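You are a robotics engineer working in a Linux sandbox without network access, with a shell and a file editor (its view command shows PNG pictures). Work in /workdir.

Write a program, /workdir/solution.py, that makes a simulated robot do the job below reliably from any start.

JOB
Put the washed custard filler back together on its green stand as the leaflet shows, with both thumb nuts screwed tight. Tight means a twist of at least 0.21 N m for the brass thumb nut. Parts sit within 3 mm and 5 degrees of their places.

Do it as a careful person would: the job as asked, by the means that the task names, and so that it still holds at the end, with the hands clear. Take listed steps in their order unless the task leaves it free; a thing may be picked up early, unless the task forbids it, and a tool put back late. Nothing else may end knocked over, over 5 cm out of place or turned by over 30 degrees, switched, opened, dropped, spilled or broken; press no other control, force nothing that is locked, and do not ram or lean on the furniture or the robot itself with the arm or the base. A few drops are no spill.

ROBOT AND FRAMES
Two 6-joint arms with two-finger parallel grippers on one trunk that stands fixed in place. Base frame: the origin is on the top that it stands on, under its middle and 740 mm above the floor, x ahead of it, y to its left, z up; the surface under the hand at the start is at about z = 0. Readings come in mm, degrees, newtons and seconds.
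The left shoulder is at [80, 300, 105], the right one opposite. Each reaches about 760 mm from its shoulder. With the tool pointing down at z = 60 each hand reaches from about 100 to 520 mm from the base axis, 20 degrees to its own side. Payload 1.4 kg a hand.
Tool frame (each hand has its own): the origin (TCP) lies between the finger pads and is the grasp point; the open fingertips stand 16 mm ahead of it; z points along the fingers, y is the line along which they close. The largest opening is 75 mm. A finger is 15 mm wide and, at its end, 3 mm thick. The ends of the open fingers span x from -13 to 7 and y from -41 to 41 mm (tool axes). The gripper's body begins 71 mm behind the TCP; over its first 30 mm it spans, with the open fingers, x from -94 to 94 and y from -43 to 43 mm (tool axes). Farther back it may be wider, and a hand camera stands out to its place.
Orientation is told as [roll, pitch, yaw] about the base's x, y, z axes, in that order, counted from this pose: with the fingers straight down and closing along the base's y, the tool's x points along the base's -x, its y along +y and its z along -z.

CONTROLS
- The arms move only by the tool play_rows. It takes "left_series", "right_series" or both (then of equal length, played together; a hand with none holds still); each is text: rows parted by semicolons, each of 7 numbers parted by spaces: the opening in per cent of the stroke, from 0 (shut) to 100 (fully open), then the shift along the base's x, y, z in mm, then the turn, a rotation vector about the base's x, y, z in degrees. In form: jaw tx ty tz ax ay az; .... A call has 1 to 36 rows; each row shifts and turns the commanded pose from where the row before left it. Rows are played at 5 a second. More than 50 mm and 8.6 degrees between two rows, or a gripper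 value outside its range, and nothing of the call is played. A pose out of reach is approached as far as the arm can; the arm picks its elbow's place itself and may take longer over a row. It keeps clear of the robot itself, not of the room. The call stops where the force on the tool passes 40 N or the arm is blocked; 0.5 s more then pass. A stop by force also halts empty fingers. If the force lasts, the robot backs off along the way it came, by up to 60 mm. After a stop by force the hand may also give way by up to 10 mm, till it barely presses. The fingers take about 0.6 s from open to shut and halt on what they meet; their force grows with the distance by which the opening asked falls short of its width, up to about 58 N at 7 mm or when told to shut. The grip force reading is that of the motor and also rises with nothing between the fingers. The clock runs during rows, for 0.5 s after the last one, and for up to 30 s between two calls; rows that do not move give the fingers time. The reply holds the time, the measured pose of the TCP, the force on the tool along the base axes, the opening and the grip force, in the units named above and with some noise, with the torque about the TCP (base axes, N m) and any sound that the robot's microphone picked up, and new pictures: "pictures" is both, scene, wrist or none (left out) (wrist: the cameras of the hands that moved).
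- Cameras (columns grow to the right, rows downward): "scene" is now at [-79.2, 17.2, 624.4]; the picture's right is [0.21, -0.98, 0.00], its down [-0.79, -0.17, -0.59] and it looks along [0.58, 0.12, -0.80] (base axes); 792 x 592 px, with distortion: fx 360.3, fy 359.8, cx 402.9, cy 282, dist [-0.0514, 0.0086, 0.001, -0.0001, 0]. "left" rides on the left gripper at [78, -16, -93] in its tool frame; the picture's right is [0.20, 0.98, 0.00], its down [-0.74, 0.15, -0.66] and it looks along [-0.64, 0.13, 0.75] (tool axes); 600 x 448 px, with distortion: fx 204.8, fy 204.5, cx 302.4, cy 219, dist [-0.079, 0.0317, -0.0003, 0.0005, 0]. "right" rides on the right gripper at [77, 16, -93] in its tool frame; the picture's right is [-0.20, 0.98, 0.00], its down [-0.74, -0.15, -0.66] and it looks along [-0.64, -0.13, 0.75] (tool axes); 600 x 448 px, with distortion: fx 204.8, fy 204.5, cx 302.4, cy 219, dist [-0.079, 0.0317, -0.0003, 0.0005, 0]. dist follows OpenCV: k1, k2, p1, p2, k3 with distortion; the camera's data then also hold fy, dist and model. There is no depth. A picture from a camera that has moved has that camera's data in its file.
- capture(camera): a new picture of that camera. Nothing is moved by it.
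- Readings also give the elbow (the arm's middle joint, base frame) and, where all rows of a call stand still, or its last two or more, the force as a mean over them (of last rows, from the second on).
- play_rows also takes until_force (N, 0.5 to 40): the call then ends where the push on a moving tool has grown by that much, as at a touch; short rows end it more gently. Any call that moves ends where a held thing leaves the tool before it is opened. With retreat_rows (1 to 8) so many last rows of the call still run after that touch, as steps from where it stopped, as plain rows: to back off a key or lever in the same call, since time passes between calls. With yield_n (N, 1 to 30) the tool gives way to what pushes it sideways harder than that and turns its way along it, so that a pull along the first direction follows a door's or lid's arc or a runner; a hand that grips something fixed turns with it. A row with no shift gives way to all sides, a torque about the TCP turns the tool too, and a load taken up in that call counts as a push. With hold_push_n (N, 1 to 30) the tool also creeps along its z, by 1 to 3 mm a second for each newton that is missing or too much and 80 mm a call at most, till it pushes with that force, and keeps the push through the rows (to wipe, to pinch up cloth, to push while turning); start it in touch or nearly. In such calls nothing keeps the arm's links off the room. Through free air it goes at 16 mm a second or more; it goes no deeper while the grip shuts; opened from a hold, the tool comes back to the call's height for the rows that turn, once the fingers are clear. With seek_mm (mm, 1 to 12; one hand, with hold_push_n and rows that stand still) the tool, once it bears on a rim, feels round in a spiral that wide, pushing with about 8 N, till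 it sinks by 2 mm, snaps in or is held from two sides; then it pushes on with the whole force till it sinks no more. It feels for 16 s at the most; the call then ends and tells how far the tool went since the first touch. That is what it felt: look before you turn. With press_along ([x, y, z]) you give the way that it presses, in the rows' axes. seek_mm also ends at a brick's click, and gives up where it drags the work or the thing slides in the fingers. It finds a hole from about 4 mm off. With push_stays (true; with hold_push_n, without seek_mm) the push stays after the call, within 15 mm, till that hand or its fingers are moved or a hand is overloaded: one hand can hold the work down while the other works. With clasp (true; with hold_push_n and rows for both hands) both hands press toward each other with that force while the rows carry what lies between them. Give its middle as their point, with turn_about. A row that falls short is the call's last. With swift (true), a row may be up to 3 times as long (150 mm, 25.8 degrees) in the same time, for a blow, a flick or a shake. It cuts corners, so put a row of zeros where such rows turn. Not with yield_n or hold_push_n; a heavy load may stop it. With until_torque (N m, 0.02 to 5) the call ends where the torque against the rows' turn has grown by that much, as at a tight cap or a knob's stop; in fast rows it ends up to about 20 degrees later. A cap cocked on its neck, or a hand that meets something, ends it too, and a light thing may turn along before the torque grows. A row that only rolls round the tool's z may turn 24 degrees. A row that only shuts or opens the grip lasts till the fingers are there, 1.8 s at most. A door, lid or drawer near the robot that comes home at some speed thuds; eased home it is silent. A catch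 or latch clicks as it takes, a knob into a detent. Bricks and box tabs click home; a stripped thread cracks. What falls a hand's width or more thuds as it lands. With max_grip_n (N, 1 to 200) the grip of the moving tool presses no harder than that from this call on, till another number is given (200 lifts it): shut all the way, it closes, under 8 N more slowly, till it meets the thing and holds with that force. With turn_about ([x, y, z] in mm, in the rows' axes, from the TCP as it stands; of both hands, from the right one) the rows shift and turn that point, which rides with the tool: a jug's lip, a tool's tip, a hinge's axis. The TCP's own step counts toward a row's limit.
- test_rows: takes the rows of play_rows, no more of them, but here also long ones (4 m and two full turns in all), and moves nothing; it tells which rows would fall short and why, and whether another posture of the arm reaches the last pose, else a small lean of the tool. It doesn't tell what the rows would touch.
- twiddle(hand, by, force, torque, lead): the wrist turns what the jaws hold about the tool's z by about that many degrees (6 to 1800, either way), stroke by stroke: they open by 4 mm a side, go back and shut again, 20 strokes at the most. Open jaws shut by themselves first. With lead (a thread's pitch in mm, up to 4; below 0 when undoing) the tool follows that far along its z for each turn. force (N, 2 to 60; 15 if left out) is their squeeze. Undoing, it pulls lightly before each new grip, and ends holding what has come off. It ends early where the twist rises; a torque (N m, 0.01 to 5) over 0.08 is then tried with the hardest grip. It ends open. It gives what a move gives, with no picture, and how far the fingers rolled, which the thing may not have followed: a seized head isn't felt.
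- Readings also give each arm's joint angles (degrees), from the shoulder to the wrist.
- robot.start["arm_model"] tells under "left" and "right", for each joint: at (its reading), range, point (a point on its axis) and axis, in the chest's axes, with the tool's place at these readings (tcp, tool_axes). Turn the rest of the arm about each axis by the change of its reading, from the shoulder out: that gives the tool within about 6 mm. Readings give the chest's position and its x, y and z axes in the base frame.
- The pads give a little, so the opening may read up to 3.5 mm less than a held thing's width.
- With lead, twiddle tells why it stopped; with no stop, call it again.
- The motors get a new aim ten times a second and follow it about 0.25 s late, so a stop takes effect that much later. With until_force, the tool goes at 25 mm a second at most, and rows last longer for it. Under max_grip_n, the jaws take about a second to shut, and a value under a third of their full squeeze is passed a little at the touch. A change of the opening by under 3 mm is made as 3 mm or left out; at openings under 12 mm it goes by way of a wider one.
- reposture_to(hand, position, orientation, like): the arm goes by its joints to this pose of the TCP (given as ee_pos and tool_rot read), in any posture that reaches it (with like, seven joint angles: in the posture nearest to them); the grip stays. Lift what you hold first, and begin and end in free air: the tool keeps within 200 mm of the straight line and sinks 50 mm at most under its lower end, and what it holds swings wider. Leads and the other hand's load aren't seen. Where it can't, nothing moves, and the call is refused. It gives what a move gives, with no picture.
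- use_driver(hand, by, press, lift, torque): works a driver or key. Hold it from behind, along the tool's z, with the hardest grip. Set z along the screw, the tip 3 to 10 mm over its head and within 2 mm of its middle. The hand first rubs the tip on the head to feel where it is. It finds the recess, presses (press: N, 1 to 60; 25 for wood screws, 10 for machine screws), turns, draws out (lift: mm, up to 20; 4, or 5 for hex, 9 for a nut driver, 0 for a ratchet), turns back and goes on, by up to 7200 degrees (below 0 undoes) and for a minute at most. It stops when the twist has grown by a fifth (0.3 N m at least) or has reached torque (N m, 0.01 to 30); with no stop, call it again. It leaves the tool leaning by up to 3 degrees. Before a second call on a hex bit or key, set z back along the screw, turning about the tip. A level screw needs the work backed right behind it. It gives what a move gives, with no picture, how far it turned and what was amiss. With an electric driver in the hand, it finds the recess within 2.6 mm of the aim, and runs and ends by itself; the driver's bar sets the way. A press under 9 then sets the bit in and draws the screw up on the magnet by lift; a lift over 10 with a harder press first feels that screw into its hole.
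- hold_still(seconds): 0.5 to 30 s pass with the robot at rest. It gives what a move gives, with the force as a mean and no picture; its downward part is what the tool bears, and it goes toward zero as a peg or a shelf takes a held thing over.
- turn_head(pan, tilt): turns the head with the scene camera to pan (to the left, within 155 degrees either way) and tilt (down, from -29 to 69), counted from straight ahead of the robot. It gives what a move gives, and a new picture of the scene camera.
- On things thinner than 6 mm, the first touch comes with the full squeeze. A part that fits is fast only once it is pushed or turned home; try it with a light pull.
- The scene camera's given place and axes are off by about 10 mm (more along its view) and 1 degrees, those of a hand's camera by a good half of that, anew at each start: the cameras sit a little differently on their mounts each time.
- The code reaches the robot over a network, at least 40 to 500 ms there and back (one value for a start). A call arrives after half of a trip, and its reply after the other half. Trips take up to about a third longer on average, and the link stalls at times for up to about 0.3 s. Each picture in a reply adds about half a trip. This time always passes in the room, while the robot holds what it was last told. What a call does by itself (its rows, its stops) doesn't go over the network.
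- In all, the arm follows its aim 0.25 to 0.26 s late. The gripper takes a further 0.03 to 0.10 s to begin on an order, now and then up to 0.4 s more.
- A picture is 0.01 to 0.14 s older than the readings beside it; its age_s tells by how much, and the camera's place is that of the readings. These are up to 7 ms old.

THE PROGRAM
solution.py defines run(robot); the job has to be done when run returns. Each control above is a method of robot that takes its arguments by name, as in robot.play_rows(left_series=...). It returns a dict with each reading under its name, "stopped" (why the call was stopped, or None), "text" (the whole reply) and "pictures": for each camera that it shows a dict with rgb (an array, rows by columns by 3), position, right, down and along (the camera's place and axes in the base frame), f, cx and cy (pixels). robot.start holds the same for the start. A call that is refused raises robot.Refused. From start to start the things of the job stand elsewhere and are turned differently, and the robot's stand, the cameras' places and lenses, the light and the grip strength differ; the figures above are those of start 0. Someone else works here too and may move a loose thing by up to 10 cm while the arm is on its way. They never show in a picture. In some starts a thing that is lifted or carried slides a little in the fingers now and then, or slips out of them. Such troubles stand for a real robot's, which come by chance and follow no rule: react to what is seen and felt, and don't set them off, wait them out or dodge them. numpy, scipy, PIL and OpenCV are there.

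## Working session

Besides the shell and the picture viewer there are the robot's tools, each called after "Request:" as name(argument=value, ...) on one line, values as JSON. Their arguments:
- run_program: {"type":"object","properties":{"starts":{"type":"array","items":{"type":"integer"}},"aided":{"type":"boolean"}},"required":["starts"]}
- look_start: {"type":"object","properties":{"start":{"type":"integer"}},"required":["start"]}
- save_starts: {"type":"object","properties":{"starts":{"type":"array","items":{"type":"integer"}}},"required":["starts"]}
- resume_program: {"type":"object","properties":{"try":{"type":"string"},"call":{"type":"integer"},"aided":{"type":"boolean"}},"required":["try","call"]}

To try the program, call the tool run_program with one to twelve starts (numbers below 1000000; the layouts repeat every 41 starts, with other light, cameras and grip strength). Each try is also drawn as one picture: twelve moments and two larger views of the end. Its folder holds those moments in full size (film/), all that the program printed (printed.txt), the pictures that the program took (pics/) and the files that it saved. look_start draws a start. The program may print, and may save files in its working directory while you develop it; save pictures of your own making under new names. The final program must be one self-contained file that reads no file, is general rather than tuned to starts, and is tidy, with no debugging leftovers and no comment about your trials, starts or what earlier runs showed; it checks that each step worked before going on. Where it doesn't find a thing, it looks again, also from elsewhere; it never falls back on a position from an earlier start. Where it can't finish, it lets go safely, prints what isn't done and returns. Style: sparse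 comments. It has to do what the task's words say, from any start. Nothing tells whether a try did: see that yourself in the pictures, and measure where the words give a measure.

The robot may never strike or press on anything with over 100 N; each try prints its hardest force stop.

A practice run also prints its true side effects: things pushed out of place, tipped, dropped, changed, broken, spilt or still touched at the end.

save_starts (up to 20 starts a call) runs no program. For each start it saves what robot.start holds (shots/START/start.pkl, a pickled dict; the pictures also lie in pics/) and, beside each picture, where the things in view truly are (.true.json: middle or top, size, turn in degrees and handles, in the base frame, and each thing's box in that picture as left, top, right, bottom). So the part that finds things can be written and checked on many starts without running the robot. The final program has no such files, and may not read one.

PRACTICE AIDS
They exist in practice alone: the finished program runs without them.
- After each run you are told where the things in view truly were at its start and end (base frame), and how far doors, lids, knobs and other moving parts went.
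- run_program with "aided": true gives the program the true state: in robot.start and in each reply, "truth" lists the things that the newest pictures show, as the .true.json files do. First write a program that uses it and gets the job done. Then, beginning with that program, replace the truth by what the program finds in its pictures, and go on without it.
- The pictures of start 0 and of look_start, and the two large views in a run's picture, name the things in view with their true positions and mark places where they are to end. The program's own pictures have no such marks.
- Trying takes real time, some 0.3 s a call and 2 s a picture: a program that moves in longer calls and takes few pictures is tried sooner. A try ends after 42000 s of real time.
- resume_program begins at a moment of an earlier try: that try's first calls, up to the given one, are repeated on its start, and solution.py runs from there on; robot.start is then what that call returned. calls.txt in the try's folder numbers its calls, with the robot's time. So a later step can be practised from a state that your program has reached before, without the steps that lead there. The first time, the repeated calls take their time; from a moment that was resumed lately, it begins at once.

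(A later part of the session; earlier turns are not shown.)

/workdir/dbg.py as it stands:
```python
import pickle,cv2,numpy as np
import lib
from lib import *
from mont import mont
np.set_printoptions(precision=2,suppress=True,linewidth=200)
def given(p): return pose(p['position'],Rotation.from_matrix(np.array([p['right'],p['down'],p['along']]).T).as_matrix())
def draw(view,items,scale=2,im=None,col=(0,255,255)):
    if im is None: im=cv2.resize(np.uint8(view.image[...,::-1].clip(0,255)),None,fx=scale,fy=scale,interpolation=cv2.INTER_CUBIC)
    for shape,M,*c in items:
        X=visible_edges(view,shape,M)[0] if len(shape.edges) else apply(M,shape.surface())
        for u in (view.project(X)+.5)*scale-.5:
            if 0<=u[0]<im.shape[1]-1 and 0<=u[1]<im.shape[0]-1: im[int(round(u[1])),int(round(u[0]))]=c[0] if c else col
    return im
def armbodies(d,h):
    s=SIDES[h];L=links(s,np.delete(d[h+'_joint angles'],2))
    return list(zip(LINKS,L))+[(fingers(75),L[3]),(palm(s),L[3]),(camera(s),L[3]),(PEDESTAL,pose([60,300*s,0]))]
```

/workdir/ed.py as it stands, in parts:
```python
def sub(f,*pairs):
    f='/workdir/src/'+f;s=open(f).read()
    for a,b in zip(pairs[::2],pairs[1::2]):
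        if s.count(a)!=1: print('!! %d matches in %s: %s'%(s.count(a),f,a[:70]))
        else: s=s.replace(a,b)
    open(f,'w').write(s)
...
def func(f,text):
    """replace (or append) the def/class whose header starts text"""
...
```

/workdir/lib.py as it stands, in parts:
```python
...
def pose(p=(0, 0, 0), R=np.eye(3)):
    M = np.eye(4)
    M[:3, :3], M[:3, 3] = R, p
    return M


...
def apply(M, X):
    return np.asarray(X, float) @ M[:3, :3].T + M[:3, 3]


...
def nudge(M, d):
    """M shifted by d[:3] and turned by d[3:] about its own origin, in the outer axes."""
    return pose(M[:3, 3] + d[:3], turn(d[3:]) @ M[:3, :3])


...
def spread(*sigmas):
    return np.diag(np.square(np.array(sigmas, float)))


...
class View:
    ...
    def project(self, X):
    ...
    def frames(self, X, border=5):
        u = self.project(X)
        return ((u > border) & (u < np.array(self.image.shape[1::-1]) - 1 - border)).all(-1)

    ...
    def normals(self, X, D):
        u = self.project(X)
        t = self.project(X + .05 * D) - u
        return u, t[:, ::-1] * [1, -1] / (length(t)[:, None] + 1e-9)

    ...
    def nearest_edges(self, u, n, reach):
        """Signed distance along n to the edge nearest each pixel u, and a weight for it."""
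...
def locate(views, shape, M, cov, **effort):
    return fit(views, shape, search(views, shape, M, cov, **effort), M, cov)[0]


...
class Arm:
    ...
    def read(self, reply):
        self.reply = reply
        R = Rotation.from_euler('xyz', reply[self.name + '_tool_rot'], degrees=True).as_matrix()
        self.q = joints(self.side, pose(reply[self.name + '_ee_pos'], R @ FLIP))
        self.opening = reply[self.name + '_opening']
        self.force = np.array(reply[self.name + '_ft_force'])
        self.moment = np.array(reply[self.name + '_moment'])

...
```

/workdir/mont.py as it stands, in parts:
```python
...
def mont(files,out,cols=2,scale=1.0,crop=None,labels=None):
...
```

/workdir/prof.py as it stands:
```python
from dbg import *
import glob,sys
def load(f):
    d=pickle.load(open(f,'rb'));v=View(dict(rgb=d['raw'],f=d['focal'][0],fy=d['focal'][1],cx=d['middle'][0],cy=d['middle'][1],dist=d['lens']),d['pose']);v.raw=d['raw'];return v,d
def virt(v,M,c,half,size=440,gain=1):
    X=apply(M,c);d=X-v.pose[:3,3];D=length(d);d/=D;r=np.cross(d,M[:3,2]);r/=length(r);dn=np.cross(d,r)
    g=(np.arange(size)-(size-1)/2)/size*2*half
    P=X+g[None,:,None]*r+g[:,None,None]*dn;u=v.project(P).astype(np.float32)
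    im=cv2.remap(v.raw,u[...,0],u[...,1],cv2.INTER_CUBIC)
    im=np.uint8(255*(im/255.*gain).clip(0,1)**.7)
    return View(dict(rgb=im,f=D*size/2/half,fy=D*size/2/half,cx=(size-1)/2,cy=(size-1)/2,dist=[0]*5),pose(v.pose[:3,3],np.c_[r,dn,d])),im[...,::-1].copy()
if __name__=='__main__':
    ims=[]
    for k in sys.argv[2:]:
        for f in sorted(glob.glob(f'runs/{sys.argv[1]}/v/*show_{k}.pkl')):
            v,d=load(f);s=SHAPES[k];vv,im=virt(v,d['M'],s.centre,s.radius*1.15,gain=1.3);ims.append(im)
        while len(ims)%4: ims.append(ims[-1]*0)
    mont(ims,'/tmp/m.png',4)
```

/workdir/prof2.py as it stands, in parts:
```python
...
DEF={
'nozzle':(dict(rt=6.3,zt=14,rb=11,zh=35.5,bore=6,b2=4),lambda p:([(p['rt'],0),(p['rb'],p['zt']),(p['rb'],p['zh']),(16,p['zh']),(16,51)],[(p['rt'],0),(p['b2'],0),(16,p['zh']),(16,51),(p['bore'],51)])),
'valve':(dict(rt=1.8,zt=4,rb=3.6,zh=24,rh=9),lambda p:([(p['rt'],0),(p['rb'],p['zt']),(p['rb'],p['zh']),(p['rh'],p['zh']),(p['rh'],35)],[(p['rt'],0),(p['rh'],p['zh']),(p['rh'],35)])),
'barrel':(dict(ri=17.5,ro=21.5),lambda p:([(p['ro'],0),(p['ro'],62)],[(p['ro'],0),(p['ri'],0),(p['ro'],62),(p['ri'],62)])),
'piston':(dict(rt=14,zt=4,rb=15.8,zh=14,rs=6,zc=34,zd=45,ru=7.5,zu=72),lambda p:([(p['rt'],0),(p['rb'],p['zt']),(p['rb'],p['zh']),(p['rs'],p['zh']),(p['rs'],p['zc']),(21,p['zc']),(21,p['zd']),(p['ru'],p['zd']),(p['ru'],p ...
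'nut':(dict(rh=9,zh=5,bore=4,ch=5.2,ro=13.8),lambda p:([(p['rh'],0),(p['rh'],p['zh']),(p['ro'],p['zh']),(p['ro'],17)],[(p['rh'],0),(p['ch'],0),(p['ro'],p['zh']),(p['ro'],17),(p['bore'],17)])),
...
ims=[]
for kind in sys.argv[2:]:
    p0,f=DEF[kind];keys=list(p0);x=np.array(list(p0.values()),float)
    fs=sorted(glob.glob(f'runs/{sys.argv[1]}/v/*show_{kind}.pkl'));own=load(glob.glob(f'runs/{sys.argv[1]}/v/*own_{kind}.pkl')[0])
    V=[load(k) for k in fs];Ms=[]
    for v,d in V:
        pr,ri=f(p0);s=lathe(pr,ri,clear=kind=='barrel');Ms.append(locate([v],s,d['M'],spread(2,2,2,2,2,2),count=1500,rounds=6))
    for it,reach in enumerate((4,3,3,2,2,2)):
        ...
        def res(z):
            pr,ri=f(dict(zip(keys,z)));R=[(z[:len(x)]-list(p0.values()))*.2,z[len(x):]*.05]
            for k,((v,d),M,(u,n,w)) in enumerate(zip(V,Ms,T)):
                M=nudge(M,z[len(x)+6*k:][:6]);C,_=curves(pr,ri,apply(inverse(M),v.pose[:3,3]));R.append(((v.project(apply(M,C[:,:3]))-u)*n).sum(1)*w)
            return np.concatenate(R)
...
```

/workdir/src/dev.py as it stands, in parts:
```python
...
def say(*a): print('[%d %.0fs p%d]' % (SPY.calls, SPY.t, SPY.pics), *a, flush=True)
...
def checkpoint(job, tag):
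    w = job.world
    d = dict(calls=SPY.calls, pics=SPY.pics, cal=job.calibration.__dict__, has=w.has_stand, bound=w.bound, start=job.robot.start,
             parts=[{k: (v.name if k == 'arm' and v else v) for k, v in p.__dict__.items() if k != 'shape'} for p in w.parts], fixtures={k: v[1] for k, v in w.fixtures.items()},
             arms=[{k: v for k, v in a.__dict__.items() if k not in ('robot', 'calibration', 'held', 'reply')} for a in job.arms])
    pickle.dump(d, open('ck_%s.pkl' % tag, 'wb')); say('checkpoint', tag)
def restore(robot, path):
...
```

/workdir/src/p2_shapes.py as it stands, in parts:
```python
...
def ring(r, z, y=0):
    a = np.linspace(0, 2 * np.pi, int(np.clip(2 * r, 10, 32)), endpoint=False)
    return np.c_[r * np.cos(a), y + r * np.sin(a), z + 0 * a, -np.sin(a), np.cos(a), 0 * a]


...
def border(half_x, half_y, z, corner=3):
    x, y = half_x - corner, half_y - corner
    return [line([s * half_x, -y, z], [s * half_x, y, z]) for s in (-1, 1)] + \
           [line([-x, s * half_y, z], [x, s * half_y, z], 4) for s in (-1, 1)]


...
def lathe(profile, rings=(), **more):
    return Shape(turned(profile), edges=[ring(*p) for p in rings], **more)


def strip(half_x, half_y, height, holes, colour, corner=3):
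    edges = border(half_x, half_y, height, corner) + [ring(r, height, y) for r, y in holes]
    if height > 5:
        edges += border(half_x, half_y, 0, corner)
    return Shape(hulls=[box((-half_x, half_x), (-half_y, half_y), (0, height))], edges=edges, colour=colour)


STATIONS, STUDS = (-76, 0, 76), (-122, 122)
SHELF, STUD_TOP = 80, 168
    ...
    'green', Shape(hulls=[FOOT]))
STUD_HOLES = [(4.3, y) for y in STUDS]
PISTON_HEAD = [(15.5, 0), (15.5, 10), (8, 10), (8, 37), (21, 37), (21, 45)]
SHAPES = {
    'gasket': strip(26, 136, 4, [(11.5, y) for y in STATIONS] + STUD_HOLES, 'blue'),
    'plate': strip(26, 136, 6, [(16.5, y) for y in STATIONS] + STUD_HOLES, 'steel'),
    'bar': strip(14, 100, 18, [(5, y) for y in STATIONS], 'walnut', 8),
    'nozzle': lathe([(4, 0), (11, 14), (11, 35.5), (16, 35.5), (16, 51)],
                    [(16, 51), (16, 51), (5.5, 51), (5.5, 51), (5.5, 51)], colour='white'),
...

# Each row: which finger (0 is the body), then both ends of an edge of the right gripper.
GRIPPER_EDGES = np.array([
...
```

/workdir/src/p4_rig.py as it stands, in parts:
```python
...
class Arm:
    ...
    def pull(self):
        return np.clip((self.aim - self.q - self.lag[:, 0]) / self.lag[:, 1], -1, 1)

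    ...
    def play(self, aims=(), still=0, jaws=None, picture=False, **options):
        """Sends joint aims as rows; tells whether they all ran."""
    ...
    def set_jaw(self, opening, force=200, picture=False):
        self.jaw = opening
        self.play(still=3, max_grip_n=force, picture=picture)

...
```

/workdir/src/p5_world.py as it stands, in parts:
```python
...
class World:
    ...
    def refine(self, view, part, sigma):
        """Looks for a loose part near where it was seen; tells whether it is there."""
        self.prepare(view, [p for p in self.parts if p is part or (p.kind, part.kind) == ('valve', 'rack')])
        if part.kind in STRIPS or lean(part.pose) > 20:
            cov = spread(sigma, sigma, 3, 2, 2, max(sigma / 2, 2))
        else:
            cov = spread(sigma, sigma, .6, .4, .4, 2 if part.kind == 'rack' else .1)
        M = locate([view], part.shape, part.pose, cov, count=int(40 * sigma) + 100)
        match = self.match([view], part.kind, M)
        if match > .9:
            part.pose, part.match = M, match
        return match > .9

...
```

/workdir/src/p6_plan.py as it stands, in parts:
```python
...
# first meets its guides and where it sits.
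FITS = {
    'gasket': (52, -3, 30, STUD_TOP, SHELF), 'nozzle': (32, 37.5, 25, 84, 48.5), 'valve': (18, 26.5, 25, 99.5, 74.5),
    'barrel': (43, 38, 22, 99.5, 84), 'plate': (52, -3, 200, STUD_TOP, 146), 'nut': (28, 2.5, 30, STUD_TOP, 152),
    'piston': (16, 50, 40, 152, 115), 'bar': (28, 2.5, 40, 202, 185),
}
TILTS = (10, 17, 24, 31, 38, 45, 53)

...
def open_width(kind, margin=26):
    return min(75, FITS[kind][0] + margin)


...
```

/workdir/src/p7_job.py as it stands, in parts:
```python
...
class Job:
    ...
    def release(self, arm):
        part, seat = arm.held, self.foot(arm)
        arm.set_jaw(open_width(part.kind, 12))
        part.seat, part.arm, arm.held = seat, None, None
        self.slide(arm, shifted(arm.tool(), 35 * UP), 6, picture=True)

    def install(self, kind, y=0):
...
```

View /tmp/m.png

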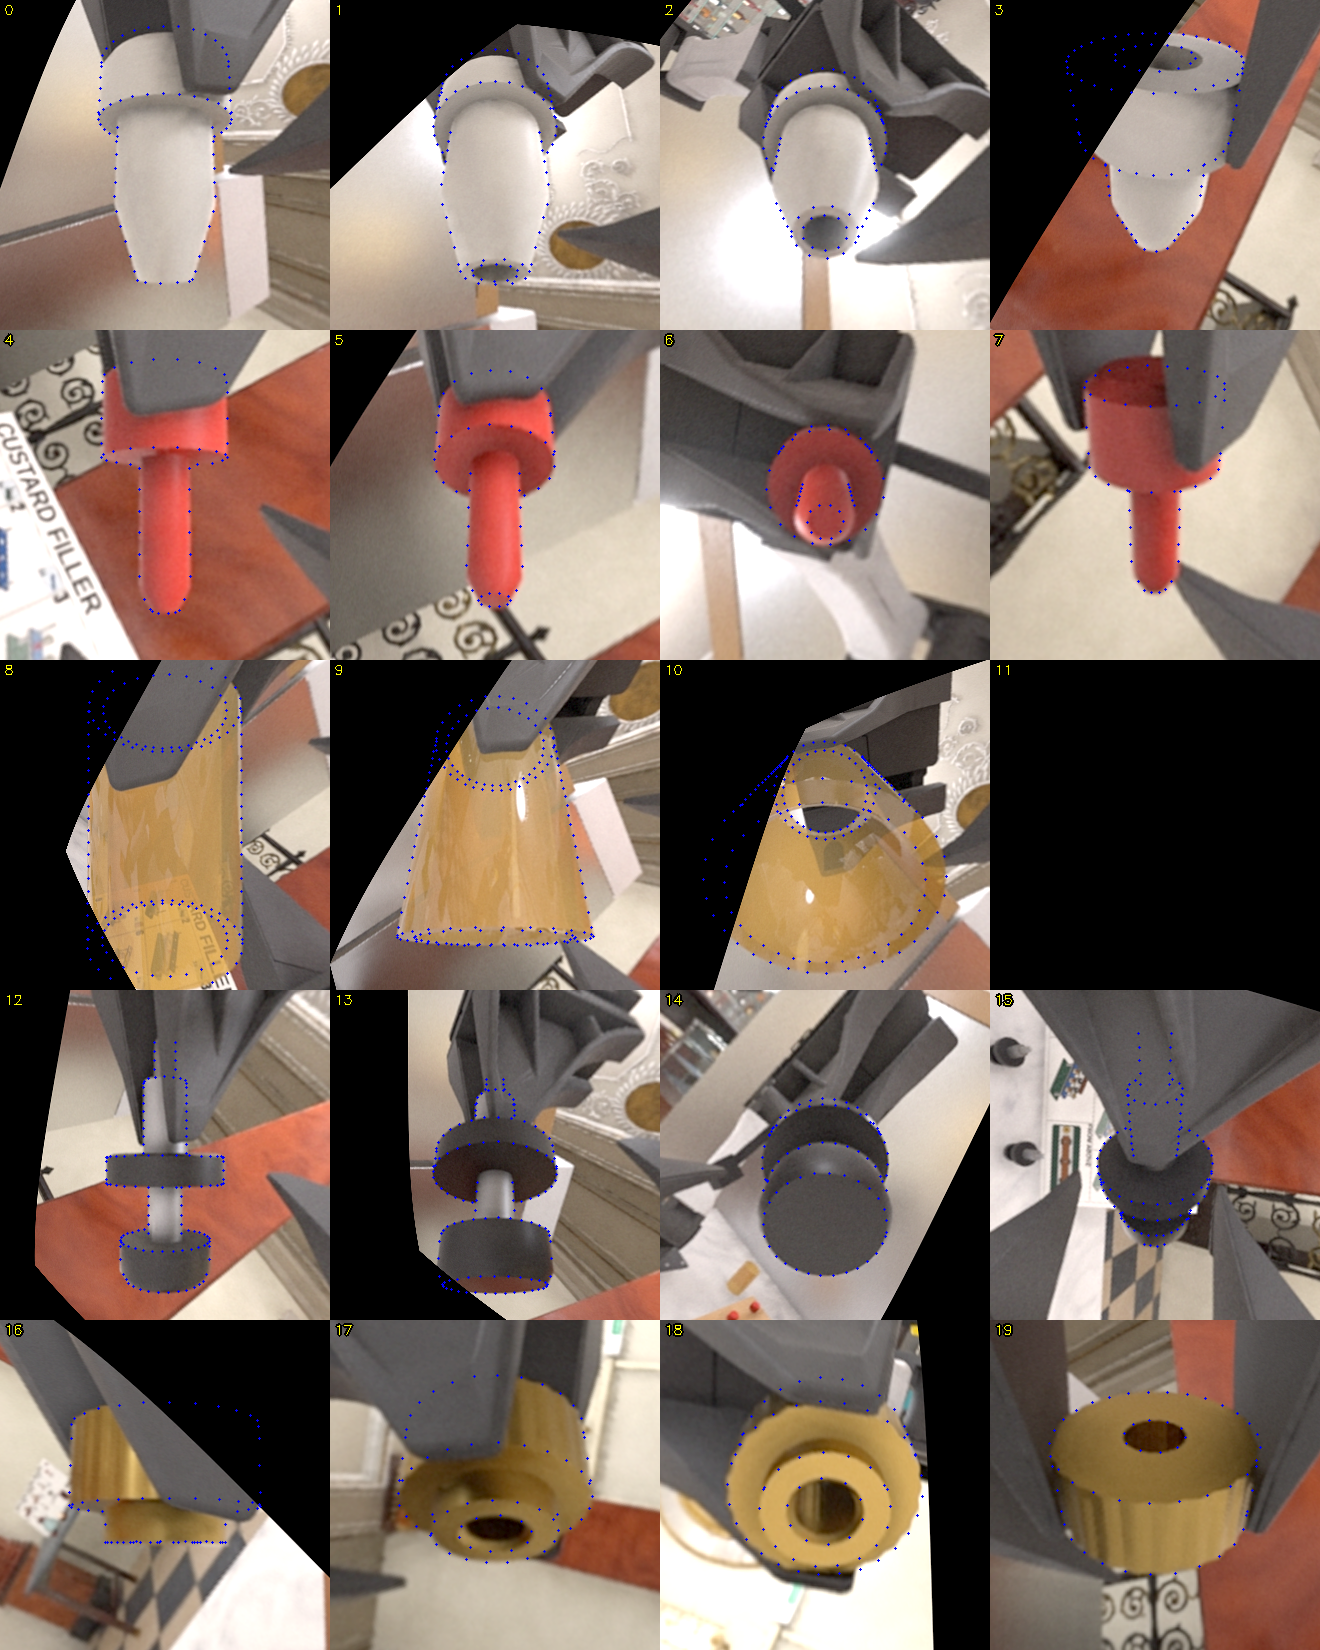

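```bash
cd /workdir && sed -i "s/dict(rt=1.8,zt=4,rb=3.6,zh=24,rh=9),lambda p:(\[(p\['rt'\],0),(p\['rb'\],p\['zt'\]),(p\['rb'\],p\['zh'\]),(p\['rh'\],p\['zh'\]),(p\['rh'\],35)\],\[(p\['rt'\],0),(p\['rh'\],p\['zh'\]),(p\['rh'\],35)\])/dict(rt=1.8,zt=3.3,rb=3.6,zh=22),lambda p:([(p['rt'],0),(p['rb'],p['zt']),(p['rb'],p['zh']),(9,p['zh']),(9,35)],[(p['rt'],0),(9,p['zh']),(9,35)])/" prof2.py && python prof2.py 012_start0 valve; ls runs/012_start0/v; cat > /tmp/t.py <<'E'
import sys;sys.path.insert(0,'/workdir')
from prof import *
ims=[]
for k in ('nozzle','valve','piston','nut','barrel','bar'):
    for f in sorted(glob.glob(f'runs/012_start0/v/*_{k}.pkl')):
        if 'show' in f: continue
        v,d=load(f);s=SHAPES[k];vv,im=virt(v,d['M'],s.centre,s.radius*1.15,300,gain=1.3);ims.append(im)
mont(ims,'/tmp/m.png',6)
E
python /tmp/t.py
```

```text
valve {'rt': 2.06, 'zt': 3.13, 'rb': 3.69, 'zh': 21.86}
    [-1.82  2.08  1.28  0.7   0.35  1.45]
    [  1.08   1.48  -0.32   3.92 -11.21  -5.07]
    [ 1.54  1.62 -0.84  1.72 -3.16 -0.47]
    [ 5.24 -0.01  0.7   0.3  14.65  4.59]
013_nozzle.pkl
014_nozzle.pkl
015_own_nozzle.pkl
016_show_nozzle.pkl
017_show_nozzle.pkl
018_show_nozzle.pkl
019_show_nozzle.pkl
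020_valve.pkl
021_valve.pkl
022_own_valve.pkl
023_show_valve.pkl
024_show_valve.pkl
025_show_valve.pkl
026_show_valve.pkl
027_barrel.pkl
028_barrel.pkl
029_own_barrel.pkl
030_show_barrel.pkl
031_show_barrel.pkl
032_show_barrel.pkl
033_piston.pkl
034_piston.pkl
035_own_piston.pkl
036_show_piston.pkl
037_show_piston.pkl
038_show_piston.pkl
039_show_piston.pkl
040_nut.pkl
041_nut.pkl
042_own_nut.pkl
043_show_nut.pkl
044_show_nut.pkl
045_show_nut.pkl
046_show_nut.pkl
047_bar.pkl
048_bar.pkl
049_own_bar.pkl
050_show_bar.pkl
051_show_bar.pkl
052_show_bar.pkl
053_show_bar.pkl
```

View /tmp/m.png

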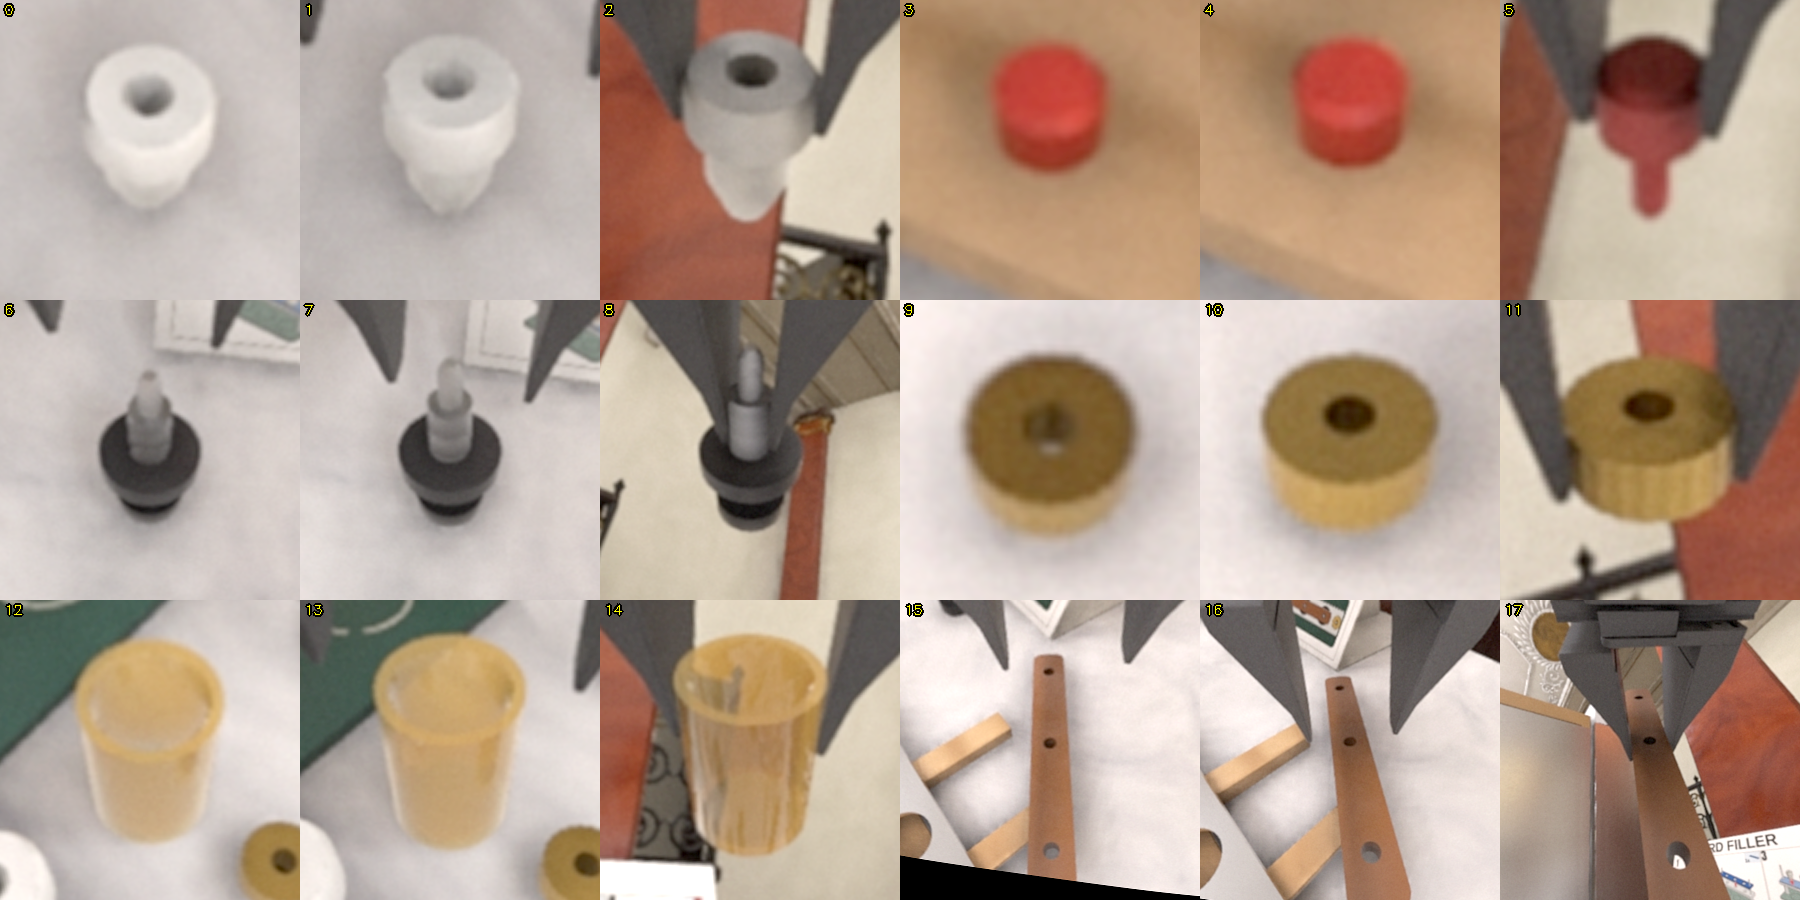

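```bash
cd /workdir && python - <<'E'
s=open('prof2.py').read()
s=s.replace("fs=sorted(glob.glob(f'runs/{sys.argv[1]}/v/*show_{kind}.pkl'));","fs=sorted(f for f in glob.glob(f'runs/{sys.argv[1]}/v/*_{kind}.pkl') if 'show' not in f);")
s=s.replace("ims=[]\nfor kind","""DEF['nozzle']=(dict(bore=6),lambda p:([(6,0),(11.3,16),(11.3,35.5),(16,35.5),(16,51)],[(6,0),(16,35.5),(16,51),(p['bore'],51)]))
DEF['piston']=(dict(rp=4,zp=83,rq=2,zu=70,ru=8),lambda p:([(14,0),(16,4),(16,13),(6,13),(6,33.4),(21,33.4),(21,42.5),(p['ru'],42.5),(p['ru'],p['zu']),(p['rp'],p['zu']),(p['rp'],p['zp']),(p['rq'],87)],[(14,0),(16,13),(21,33.4),(21,42.5),(p['ru'],p['zu']),(p['rq'],87)]))
DEF['barrel']=(dict(ri=17.5),lambda p:([(21.5,0),(21.5,62)],[(21.5,0),(21.5,62),(p['ri'],62)]))
DEF['valve']=(dict(zh=22),lambda p:([(2,0),(3.7,3),(3.7,p['zh']),(9,p['zh']),(9,35)],[(9,p['zh']),(9,35)]))
ims=[]\nfor kind""").replace("spread(2,2,2,2,2,2)","spread(1,1,1,.5,.5,.5)").replace("z[len(x):]*.05","z[len(x):]*.5")
open('prof3.py','w').write(s)
E
python prof3.py 012_start0 nozzle piston barrel valve
cat > /tmp/t.py <<'E'
import sys;sys.path.insert(0,'/workdir')
from prof import *
from scipy.optimize import least_squares
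# strip: half_x, half_y, h, r_big, r_small
def C(p,kind):
    hx,hy,rb,rs=p;h={'gasket':4,'plate':6,'bar':18}[kind];cs=[]
    for s in(-1,1):
        t=np.linspace(-.9,.9,40);cs.append(np.c_[s*hx+0*t,t*hy,h+0*t,0*t,1+0*t,0*t]);t=np.linspace(-.5,.5,8);cs.append(np.c_[t*hx,s*hy+0*t,h+0*t,1+0*t,0*t,0*t])
    a=np.linspace(0,2*np.pi,32,endpoint=False)
    for r,y in [(rb,y) for y in STATIONS]+[(rs,y) for y in STUDS]*(kind!='bar'): cs.append(np.c_[r*np.cos(a),y+r*np.sin(a),h+0*a,-np.sin(a),np.cos(a),0*a])
    return np.vstack(cs)
def go(kind,fs,p,M0=None):
    V=[load(f) for f in fs];Ms=[d['M'] if M0 is None else locate([v],SHAPES[kind],M0,spread(4,4,2,1,1,1)) for v,d in V];x=np.array(p,float)
    for reach in (3,2,2):
        T=[]
        for (v,d),M in zip(V,Ms):
            c=C(x,kind);X=apply(M,c[:,:3]);u,n=v.normals(X,c[:,3:]@M[:3,:3].T);m,w=v.nearest_edges(u,n,reach);T.append((u+n*m[:,None],n,np.sqrt(w*v.frames(X))))
        def res(z):
            R=[(z[:4]-p)*.1,z[4:]*.05]
            for k,((v,d),M,(u,n,w)) in enumerate(zip(V,Ms,T)): R.append(((v.project(apply(nudge(M,z[4+6*k:][:6]),C(z[:4],kind)[:,:3]))-u)*n).sum(1)*w)
            return np.concatenate(R)
        z=least_squares(res,np.r_[x,np.zeros(6*len(V))],loss='cauchy',f_scale=.4,max_nfev=15).x;x=z[:4];Ms=[nudge(M,z[4+6*k:][:6]) for k,M in enumerate(Ms)]
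    print(kind,x,[M[:3,3] for M in Ms]);ims=[]
    for (v,d),M in zip(V,Ms):
        im=cv2.resize(v.raw[...,::-1],None,fx=2,fy=2,interpolation=cv2.INTER_CUBIC)
        for u in (v.project(apply(M,C(x,kind)[:,:3]))+.5)*2-.5: cv2.circle(im,tuple(np.int32(u.round())),0,(0,255,255),-1)
        ims.append(im[:600,200:1000])
    return ims
g=sorted(glob.glob('runs/011_start0/v/*gasket.pkl'))
ims=go('gasket',g,[26,136,11.5,4.3])[1:4:2]+go('plate',g[:2],[26,136,16.5,4.3],pose([341,-261,17]))[:1]+go('bar',sorted(glob.glob('runs/012_start0/v/04*bar.pkl')),[14,100,5,4])[1:2]
mont(ims,'/tmp/m2.png',2)
E
python /tmp/t.py
```

```text
nozzle {'bore': 5.95}
    [ 3.43  2.87 -9.7   0.84  3.01 -0.06]
    [ 1.32  0.85 -1.93 -0.35  1.48 -0.08]
    [0.61 1.08 0.56 0.92 1.13 1.35]
piston {'rp': 4.24, 'zp': 83.8, 'rq': 2.23, 'zu': 68.97, 'ru': 8.19}
    [ 1.74  0.23 -1.95 -0.21  0.97 -0.  ]
    [ 1.24  0.14  0.3  -0.32  0.78  0.  ]
    [ 2.36 -2.26  2.98 -0.11 -0.2   0.29]
barrel {'ri': 17.83}
    [ 0.24 -0.32 -0.69  0.03  0.02  0.01]
    [ 0.12  0.08 -0.22  0.28  0.02  0.04]
    [-0.04  0.04 -0.52  0.37  0.43  0.07]
gasket [ 25.98 136.09  11.88   4.39] [array([ 250.11, -262.71,   19.21]), array([ 250.04, -261.48,   20.05]), array([313.47,  55.68, 181.93]), array([313.27,  48.52, 171.94])]
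plate [ 25.9  135.97  16.54   4.37] [array([ 339.88, -263.01,   19.4 ]), array([ 339.99, -262.18,   19.91])]
bar [13.9  99.69  4.75  4.  ] [array([ 454.82, -271.19,   13.73]), array([ 456.48, -270.31,   13.7 ]), array([404.93, -15.75, 336.61])]Traceback (most recent call last):
  File "/workdir/prof3.py", line 43, in <module>
    z=least_squares(res,np.r_[x,np.zeros(6*len(V))],loss='cauchy',f_scale=reach/5,max_nfev=15).x;x=z[:len(x)];Ms=[nudge(M,z[len(x)+6*k:][:6]) for k,M in enumerate(Ms)]
      ~~~~~~~~~~~~~^^^^^^^^^^^^^^^^^^^^^^^^^^^^^^^^^^^^^^^^^^^^^^^^^^^^^^^^^^^^^^^^^^^^^^^^^^^
    return func(*args, **kwargs)
    result = trf(vector_fun.fun, vector_fun.jac, x0, f0, J0, lb, ub, ftol, xtol,
                 gtol, max_nfev, x_scale, loss_function, tr_solver,
                 tr_options.copy(), verbose, callback=callback_wrapped)
    return trf_no_bounds(
        fun, jac, x0, f0, J0, ftol, xtol, gtol, max_nfev, x_scale,
        loss_function, tr_solver, tr_options, verbose, callback=callback)
    f_new = fun(x_new)
    self._update_fun()
    ~~~~~~~~~~~~~~~~^^
    self.f = self.fun_wrapped(xp_copy(self.x))
             ~~~~~~~~~~~~~~~~^^^^^^^^^^^^^^^^^
    return np.atleast_1d(self.fun(x))
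                         ~~~~~~~~^^^
    return self.f(x, *self.args, **self.kwargs)
           ~~~~~~^^^^^^^^^^^^^^^^^^^^^^^^^^^^^^
  File "/workdir/prof3.py", line 41, in res
    M=nudge(M,z[len(x)+6*k:][:6]);C,_=curves(pr,ri,apply(inverse(M),v.pose[:3,3]));R.append(((v.project(apply(M,C[:,:3]))-u)*n).sum(1)*w)
                                                                                              ~~~~~~~~~~~~~~~~~~~~~~~~~~~^~
ValueError: operands could not be broadcast together with shapes (144,2) (168,2) 
```

View /tmp/m2.png

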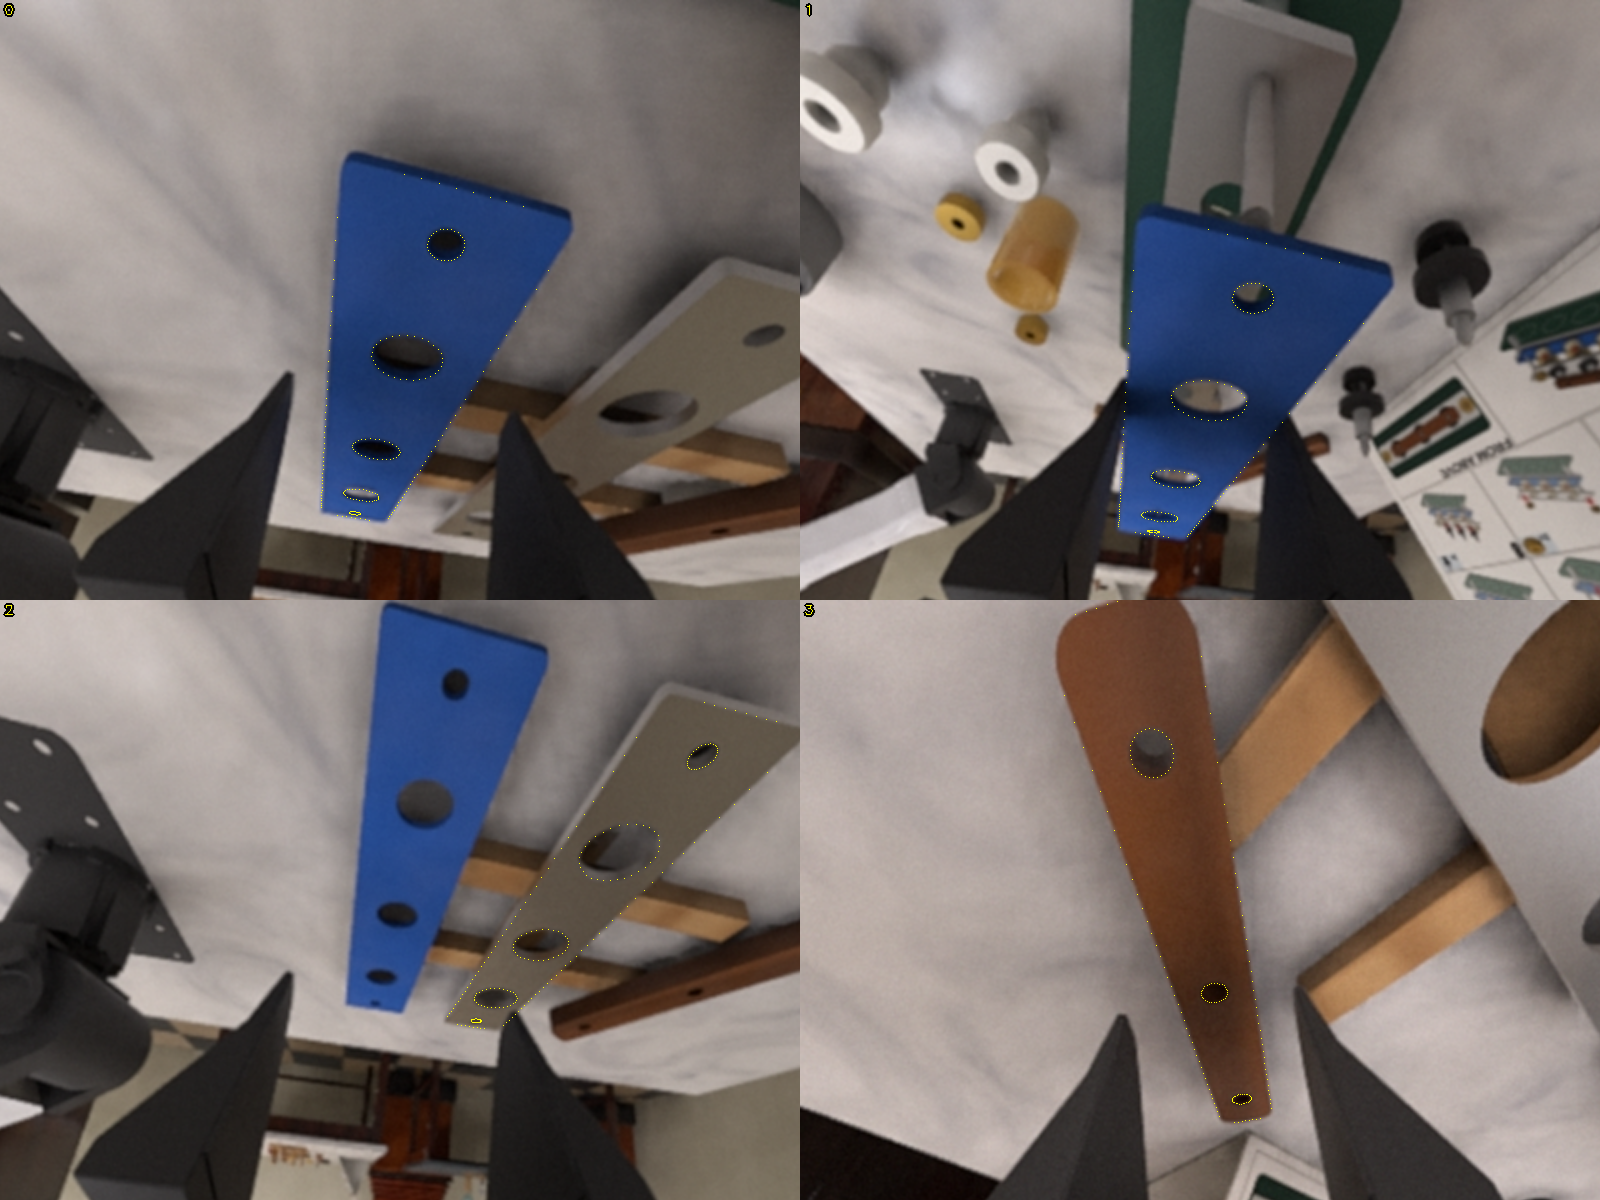

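```bash
cd /workdir
python - <<'E'
from ed import *
s=open('src/p2_shapes.py').read()
a=s.index("STUD_HOLES =");b=s.index("# Each row: which finger")
s=s[:a]+'''STUD_HOLES = [(4.4, y) for y in STUDS]
PISTON_HEAD = [(14, 0), (16, 4), (16, 13), (6, 13), (6, 33.4), (21, 33.4), (21, 42.5)]
SHAPES = {
    'gasket': strip(26, 136, 4, [(11.9, y) for y in STATIONS] + STUD_HOLES, 'blue'),
    'plate': strip(26, 136, 6, [(16.5, y) for y in STATIONS] + STUD_HOLES, 'steel'),
    'bar': strip(14, 100, 18, [(4.8, y) for y in STATIONS], 'walnut', 8),
    'nozzle': lathe([(6, 0), (11.3, 16), (11.3, 35.5), (16, 35.5), (16, 51)],
                    [(6, 0), (16, 35.5), (16, 51), (16, 51), (6, 51), (6, 51), (6, 51)], colour='white'),
    'valve': lathe([(2, 0), (3.7, 3), (3.7, 22), (9, 22), (9, 35)], [(2, 0), (9, 22), (9, 35)], colour='red'),
    'barrel': lathe([(21.5, 0), (21.5, 62)], [(21.5, 0), (21.5, 62), (17.8, 62)], colour='amber'),
    'nut': lathe([(8.8, 0), (8.8, 5), (14, 5), (14, 17)], [(8.8, 0), (14, 5), (14, 17), (4.2, 17), (4.2, 17)],
                 colour='brass'),
    'piston': lathe(PISTON_HEAD + [(8, 42.5), (8, 69.5), (4.2, 69.5), (4.2, 84), (2.2, 87)],
                    [(14, 0), (16, 13), (21, 33.4), (21, 42.5), (8, 42.5), (8, 69.5)],
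                    colour='black', painted=lathe(PISTON_HEAD)),
    'rack': strip(55.5, 100, 46, [], 'beech'),
}

'''+s[b:]
s=s.replace("""    edges = border(half_x, half_y, height, corner) + [ring(r, height, y) for r, y in holes]
    if height > 5:
        edges += border(half_x, half_y, 0, corner)
""","""    edges = [edge for z in (0, height) for edge in border(half_x, half_y, z, corner) + [ring(r, z, y) for r, y in holes]]
""")
open('src/p2_shapes.py','w').write(s)
s=open('src/p6_plan.py').read()
a=s.index("FITS = {");b=s.index("TILTS =")
s=s[:a]+'''FITS = {
    'gasket': (52, -3, 30, STUD_TOP, SHELF), 'nozzle': (32, 37.5, 25, 84, 48.5), 'valve': (18, 24.5, 25, 99.5, 77.5),
    'barrel': (43, 38, 22, 99.5, 84), 'plate': (52, -4, 200, STUD_TOP, 146), 'nut': (28, 3.5, 30, STUD_TOP, 152),
    'piston': (16, 47, 40, 152, 118.6), 'bar': (28, 2.5, 40, 205.6, 188.1),
}
'''+s[b:]
open('src/p6_plan.py','w').write(s)
sub('p5_world.py',"spread(sigma, sigma, .6, .4, .4, 2 if","spread(sigma, sigma, 1.5, .4, .4, 2 if")
sub('p7_job.py',"        arm.set_jaw(open_width(part.kind, 12))\n","        arm.relax()\n        arm.set_jaw(open_width(part.kind, 12))\n")
func('p4_rig.py','''
    def relax(self):
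        """Takes back the part of the aim that presses on something."""
        self.play([self.q + self.lag[:, 0] + .5 * self.lag[:, 1] * self.pull()])
''')
E
tail -12 src/p4_rig.py
cat > src/x1.py <<'E'
def run(robot):
    global VERBOSE
    job = restore(robot, '/workdir/runs/011_start0/ck_n1.pkl'); VERBOSE = False
    for p in job.world.parts:
        if p.seat is not None and p.kind == 'nozzle': p.seat[2, 3] = 48.5
    for kind, ys in (('nozzle', (0, -76)), ('valve', STATIONS), ('barrel', STATIONS), ('plate', [0])):
        for y in ys:
            VERBOSE = y == 0 and kind != 'nozzle'
            job.install(kind, y); say('done', kind, y)
        checkpoint(job, kind)
E
python build.py dev.py x1.py && python -c "import solution"
```

```text
            self.play(still=1, picture=True)
        return self.reply['pictures'][self.name]

    def eye(self):
        """The camera's present pose as a function of the calibration."""
        q, pull, known = self.q, self.pull(), self.calibration
        side = self.side
        return lambda x: known.base(side, x) @ forward(side, q + known.error(side, pull, x)) @ known.mount(side, x)

    def relax(self):
        """Takes back the part of the aim that presses on something."""
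        self.play([self.q + self.lag[:, 0] + .5 * self.lag[:, 1] * self.pull()])
```

Request:
resume_program(try="011_start0", call=50)

```text
start 0: the program crashed; ended at 411 s after 78 calls; force stops 0; side effects: filler valve2 is still touched; picture: runs/013_start0/film.png
truly, at the start (base frame, mm): custard filler stand middle [315.0, 50.0, 84.0], turned -90.0 degrees; white nozzle middle [408.0, 368.0, 26.0], turned 17.0 degrees; white nozzle middle [209.0, 99.0, 26.0], turned -172.0 degrees; white nozzle middle [131.0, 104.0, 26.0], turned -152.0 degrees; blue gasket middle [255.0, -260.0, 18.0], turned -90.0 degrees; red valve middle [245.0, 420.0, 42.0], turned -90.0 degrees; red valve middle [245.0, 350.0, 42.0], turned -90.0 degrees; red valve middle [245.0, 280.0, 42.0], turned -90.0 degrees; amber barrel middle [355.0, 473.0, 31.0], turned 30.0 degrees; amber barrel middle [208.0, 32.0, 31.0], turned 175.0 degrees; amber barrel middle [167.0, 487.0, 31.0], turned -76.0 degrees; clamp plate middle [345.0, -260.0, 19.0], turned -90.0 degrees; wooden push bar middle [460.0, -266.0, 21.0], turned 52.0 degrees; black piston middle [490.0, -60.0, 44.0], turned -4.0 degrees; black piston middle [452.0, 250.0, 44.0], turned -57.0 degrees; black piston middle [461.0, 91.0, 44.0], turned 20.0 degrees
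truly, at the end (base frame, mm): custard filler stand middle [315.0, 50.0, 84.0], turned -90.0 degrees; white nozzle middle [315.0, 126.0, 75.0], turned -59.0 degrees; white nozzle middle [315.0, -26.0, 75.0], turned 174.0 degrees; white nozzle middle [314.0, 50.0, 91.0], turned -122.0 degrees; blue gasket middle [315.0, 50.0, 84.0], turned -90.0 degrees; red valve middle [313.0, -26.0, 96.0], turned 153.0 degrees; red valve middle [314.0, 50.0, 114.0], turned -136.0 degrees; amber barrel middle [208.0, 32.0, 31.0], turned 175.0 degrees; amber barrel middle [167.0, 487.0, 31.0], turned -76.0 degrees; clamp plate middle [345.0, -260.0, 19.0], turned -90.0 degrees; wooden push bar middle [460.0, -266.0, 22.0], turned 52.0 degrees; black piston middle [490.0, -60.0, 44.0], turned -4.0 degrees; black piston middle [452.0, 250.0, 44.0], turned -57.0 degrees; black piston middle [461.0, 91.0, 44.0], turned 20.0 degrees; brass thumb nut middle [181.0, -77.0, 9.0], turned 34.0 degrees; brass thumb nut middle [152.0, 31.0, 9.0], turned 9.0 degrees
1.3 11.1] op 16.7 22.1
[122 396s p41]    play l foot [ 14.05  -7.32 109.35] [-3.1  2.1] yaw -45.2 pull [ 1.6  0.2  1.4  4.4 -0.1  1.8] F [ 3.6 -2.7 11.5] op 16.7 22.6
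[122 396s p41] settle False 4 [11.75 -6.    5.56 -2.07 -3.11 -0.14]
[123 397s p42]    play l foot [ 13.95  -7.23 109.16] [-3.  2.] yaw -45.2 pull [ 1.4 -0.4  1.4  3.3  0.2  1.5] F [ 4.9 -1.2 11.5] op 16.7 22.0
[123 397s p42] gauge True [0.71 0.79 0.54] jump [ 2.07 -0.78  0.92 -0.2  -0.31  0.15] stand [312.89  49.69] -0.4
[123 397s p42] weigh valve True [0.54 0.66 0.62] jump [-0.46  0.06  0.16 -0.03 -0.81  0.02] foot [ 15.85  -7.89 110.12] up [-3.96  2.72]
[124 401s p42]    play l foot [  7.39  -2.43 101.75] [-1.1  0.7] yaw -44.9 pull [ 1.8 -1.1  0.8  3.2  0.6  1.4] F [ 5.4 -1.6  8.3] op 16.7 22.5
[125 404s p42]    play l foot [  6.14  -1.65 101.18] [-0.3  0. ] yaw -44.8 pull [ 1.7 -3.4  1.7 -0.1  0.6  1.3] F [ 5.6 -2.6  9.3] op 16.7 22.2
[126 407s p42]    play l foot [-0.08 -0.47 92.77] [ 0.8 -0.8] yaw -45.0 pull [ 0.9 -3.1  0.3  1.5  0.9  0.8] F [ 5.  -3.7  4.8] op 16.7 22.2
[127 409s p42]    play l foot [-0.84  0.39 95.42] [ 1.  -0.6] yaw -45.3 pull [ 1.2 -2.7  0.5  0.   1.7  1.5] F [ 3.1 -2.2  1.6] op 16.7 22.1
[127 409s p42] settle False 4 [-0.14 -0.01 -8.01  0.6   1.01 -0.26]
[128 410s p43]    play l foot [-0.95  0.51 95.4 ] [ 1.1 -0.7] yaw -45.3 pull [ 1.1 -2.2  0.8 -0.6  1.5  1.3] F [ 4.7 -1.7  2.4] op 16.7 22.3
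[128 410s p43] gauge True [0.69 0.82 0.62] jump [ 0.57 -0.52  0.5  -0.12 -0.12  0.  ] stand [312.89  49.72] -0.4
[128 410s p43] weigh valve True [0.64 0.75 0.54] jump [-11.87   0.49   1.58  -0.24 -22.2    0.55] foot [ 8.19 -7.98 95.64] up [-14.48  14.72]
Traceback (most recent call last):
  File "solution.py", line 1455, in run
    job.install(kind, y); say('done', kind, y)
    ~~~~~~~~~~~^^^^^^^^^
  File "solution.py", line 1353, in install
    self.enter(arm, seat)
    ~~~~~~~~~~^^^^^^^^^^^
  File "solution.py", line 1322, in enter
    arm.play(arm.aims(arm.straight(arm.tool(), self.aimed(arm, seat, entry - depth), 1.5))[0], 1)
                      ~~~~~~~~~~~~^^^^^^^^^^^^^^^^^^^^^^^^^^^^^^^^^^^^^^^^^^^^^^^^^^^^^^^
  File "solution.py", line 730, in straight
    raise Trouble('a straight move is out of reach')
<run_path>.Trouble: a straight move is out of reach
```

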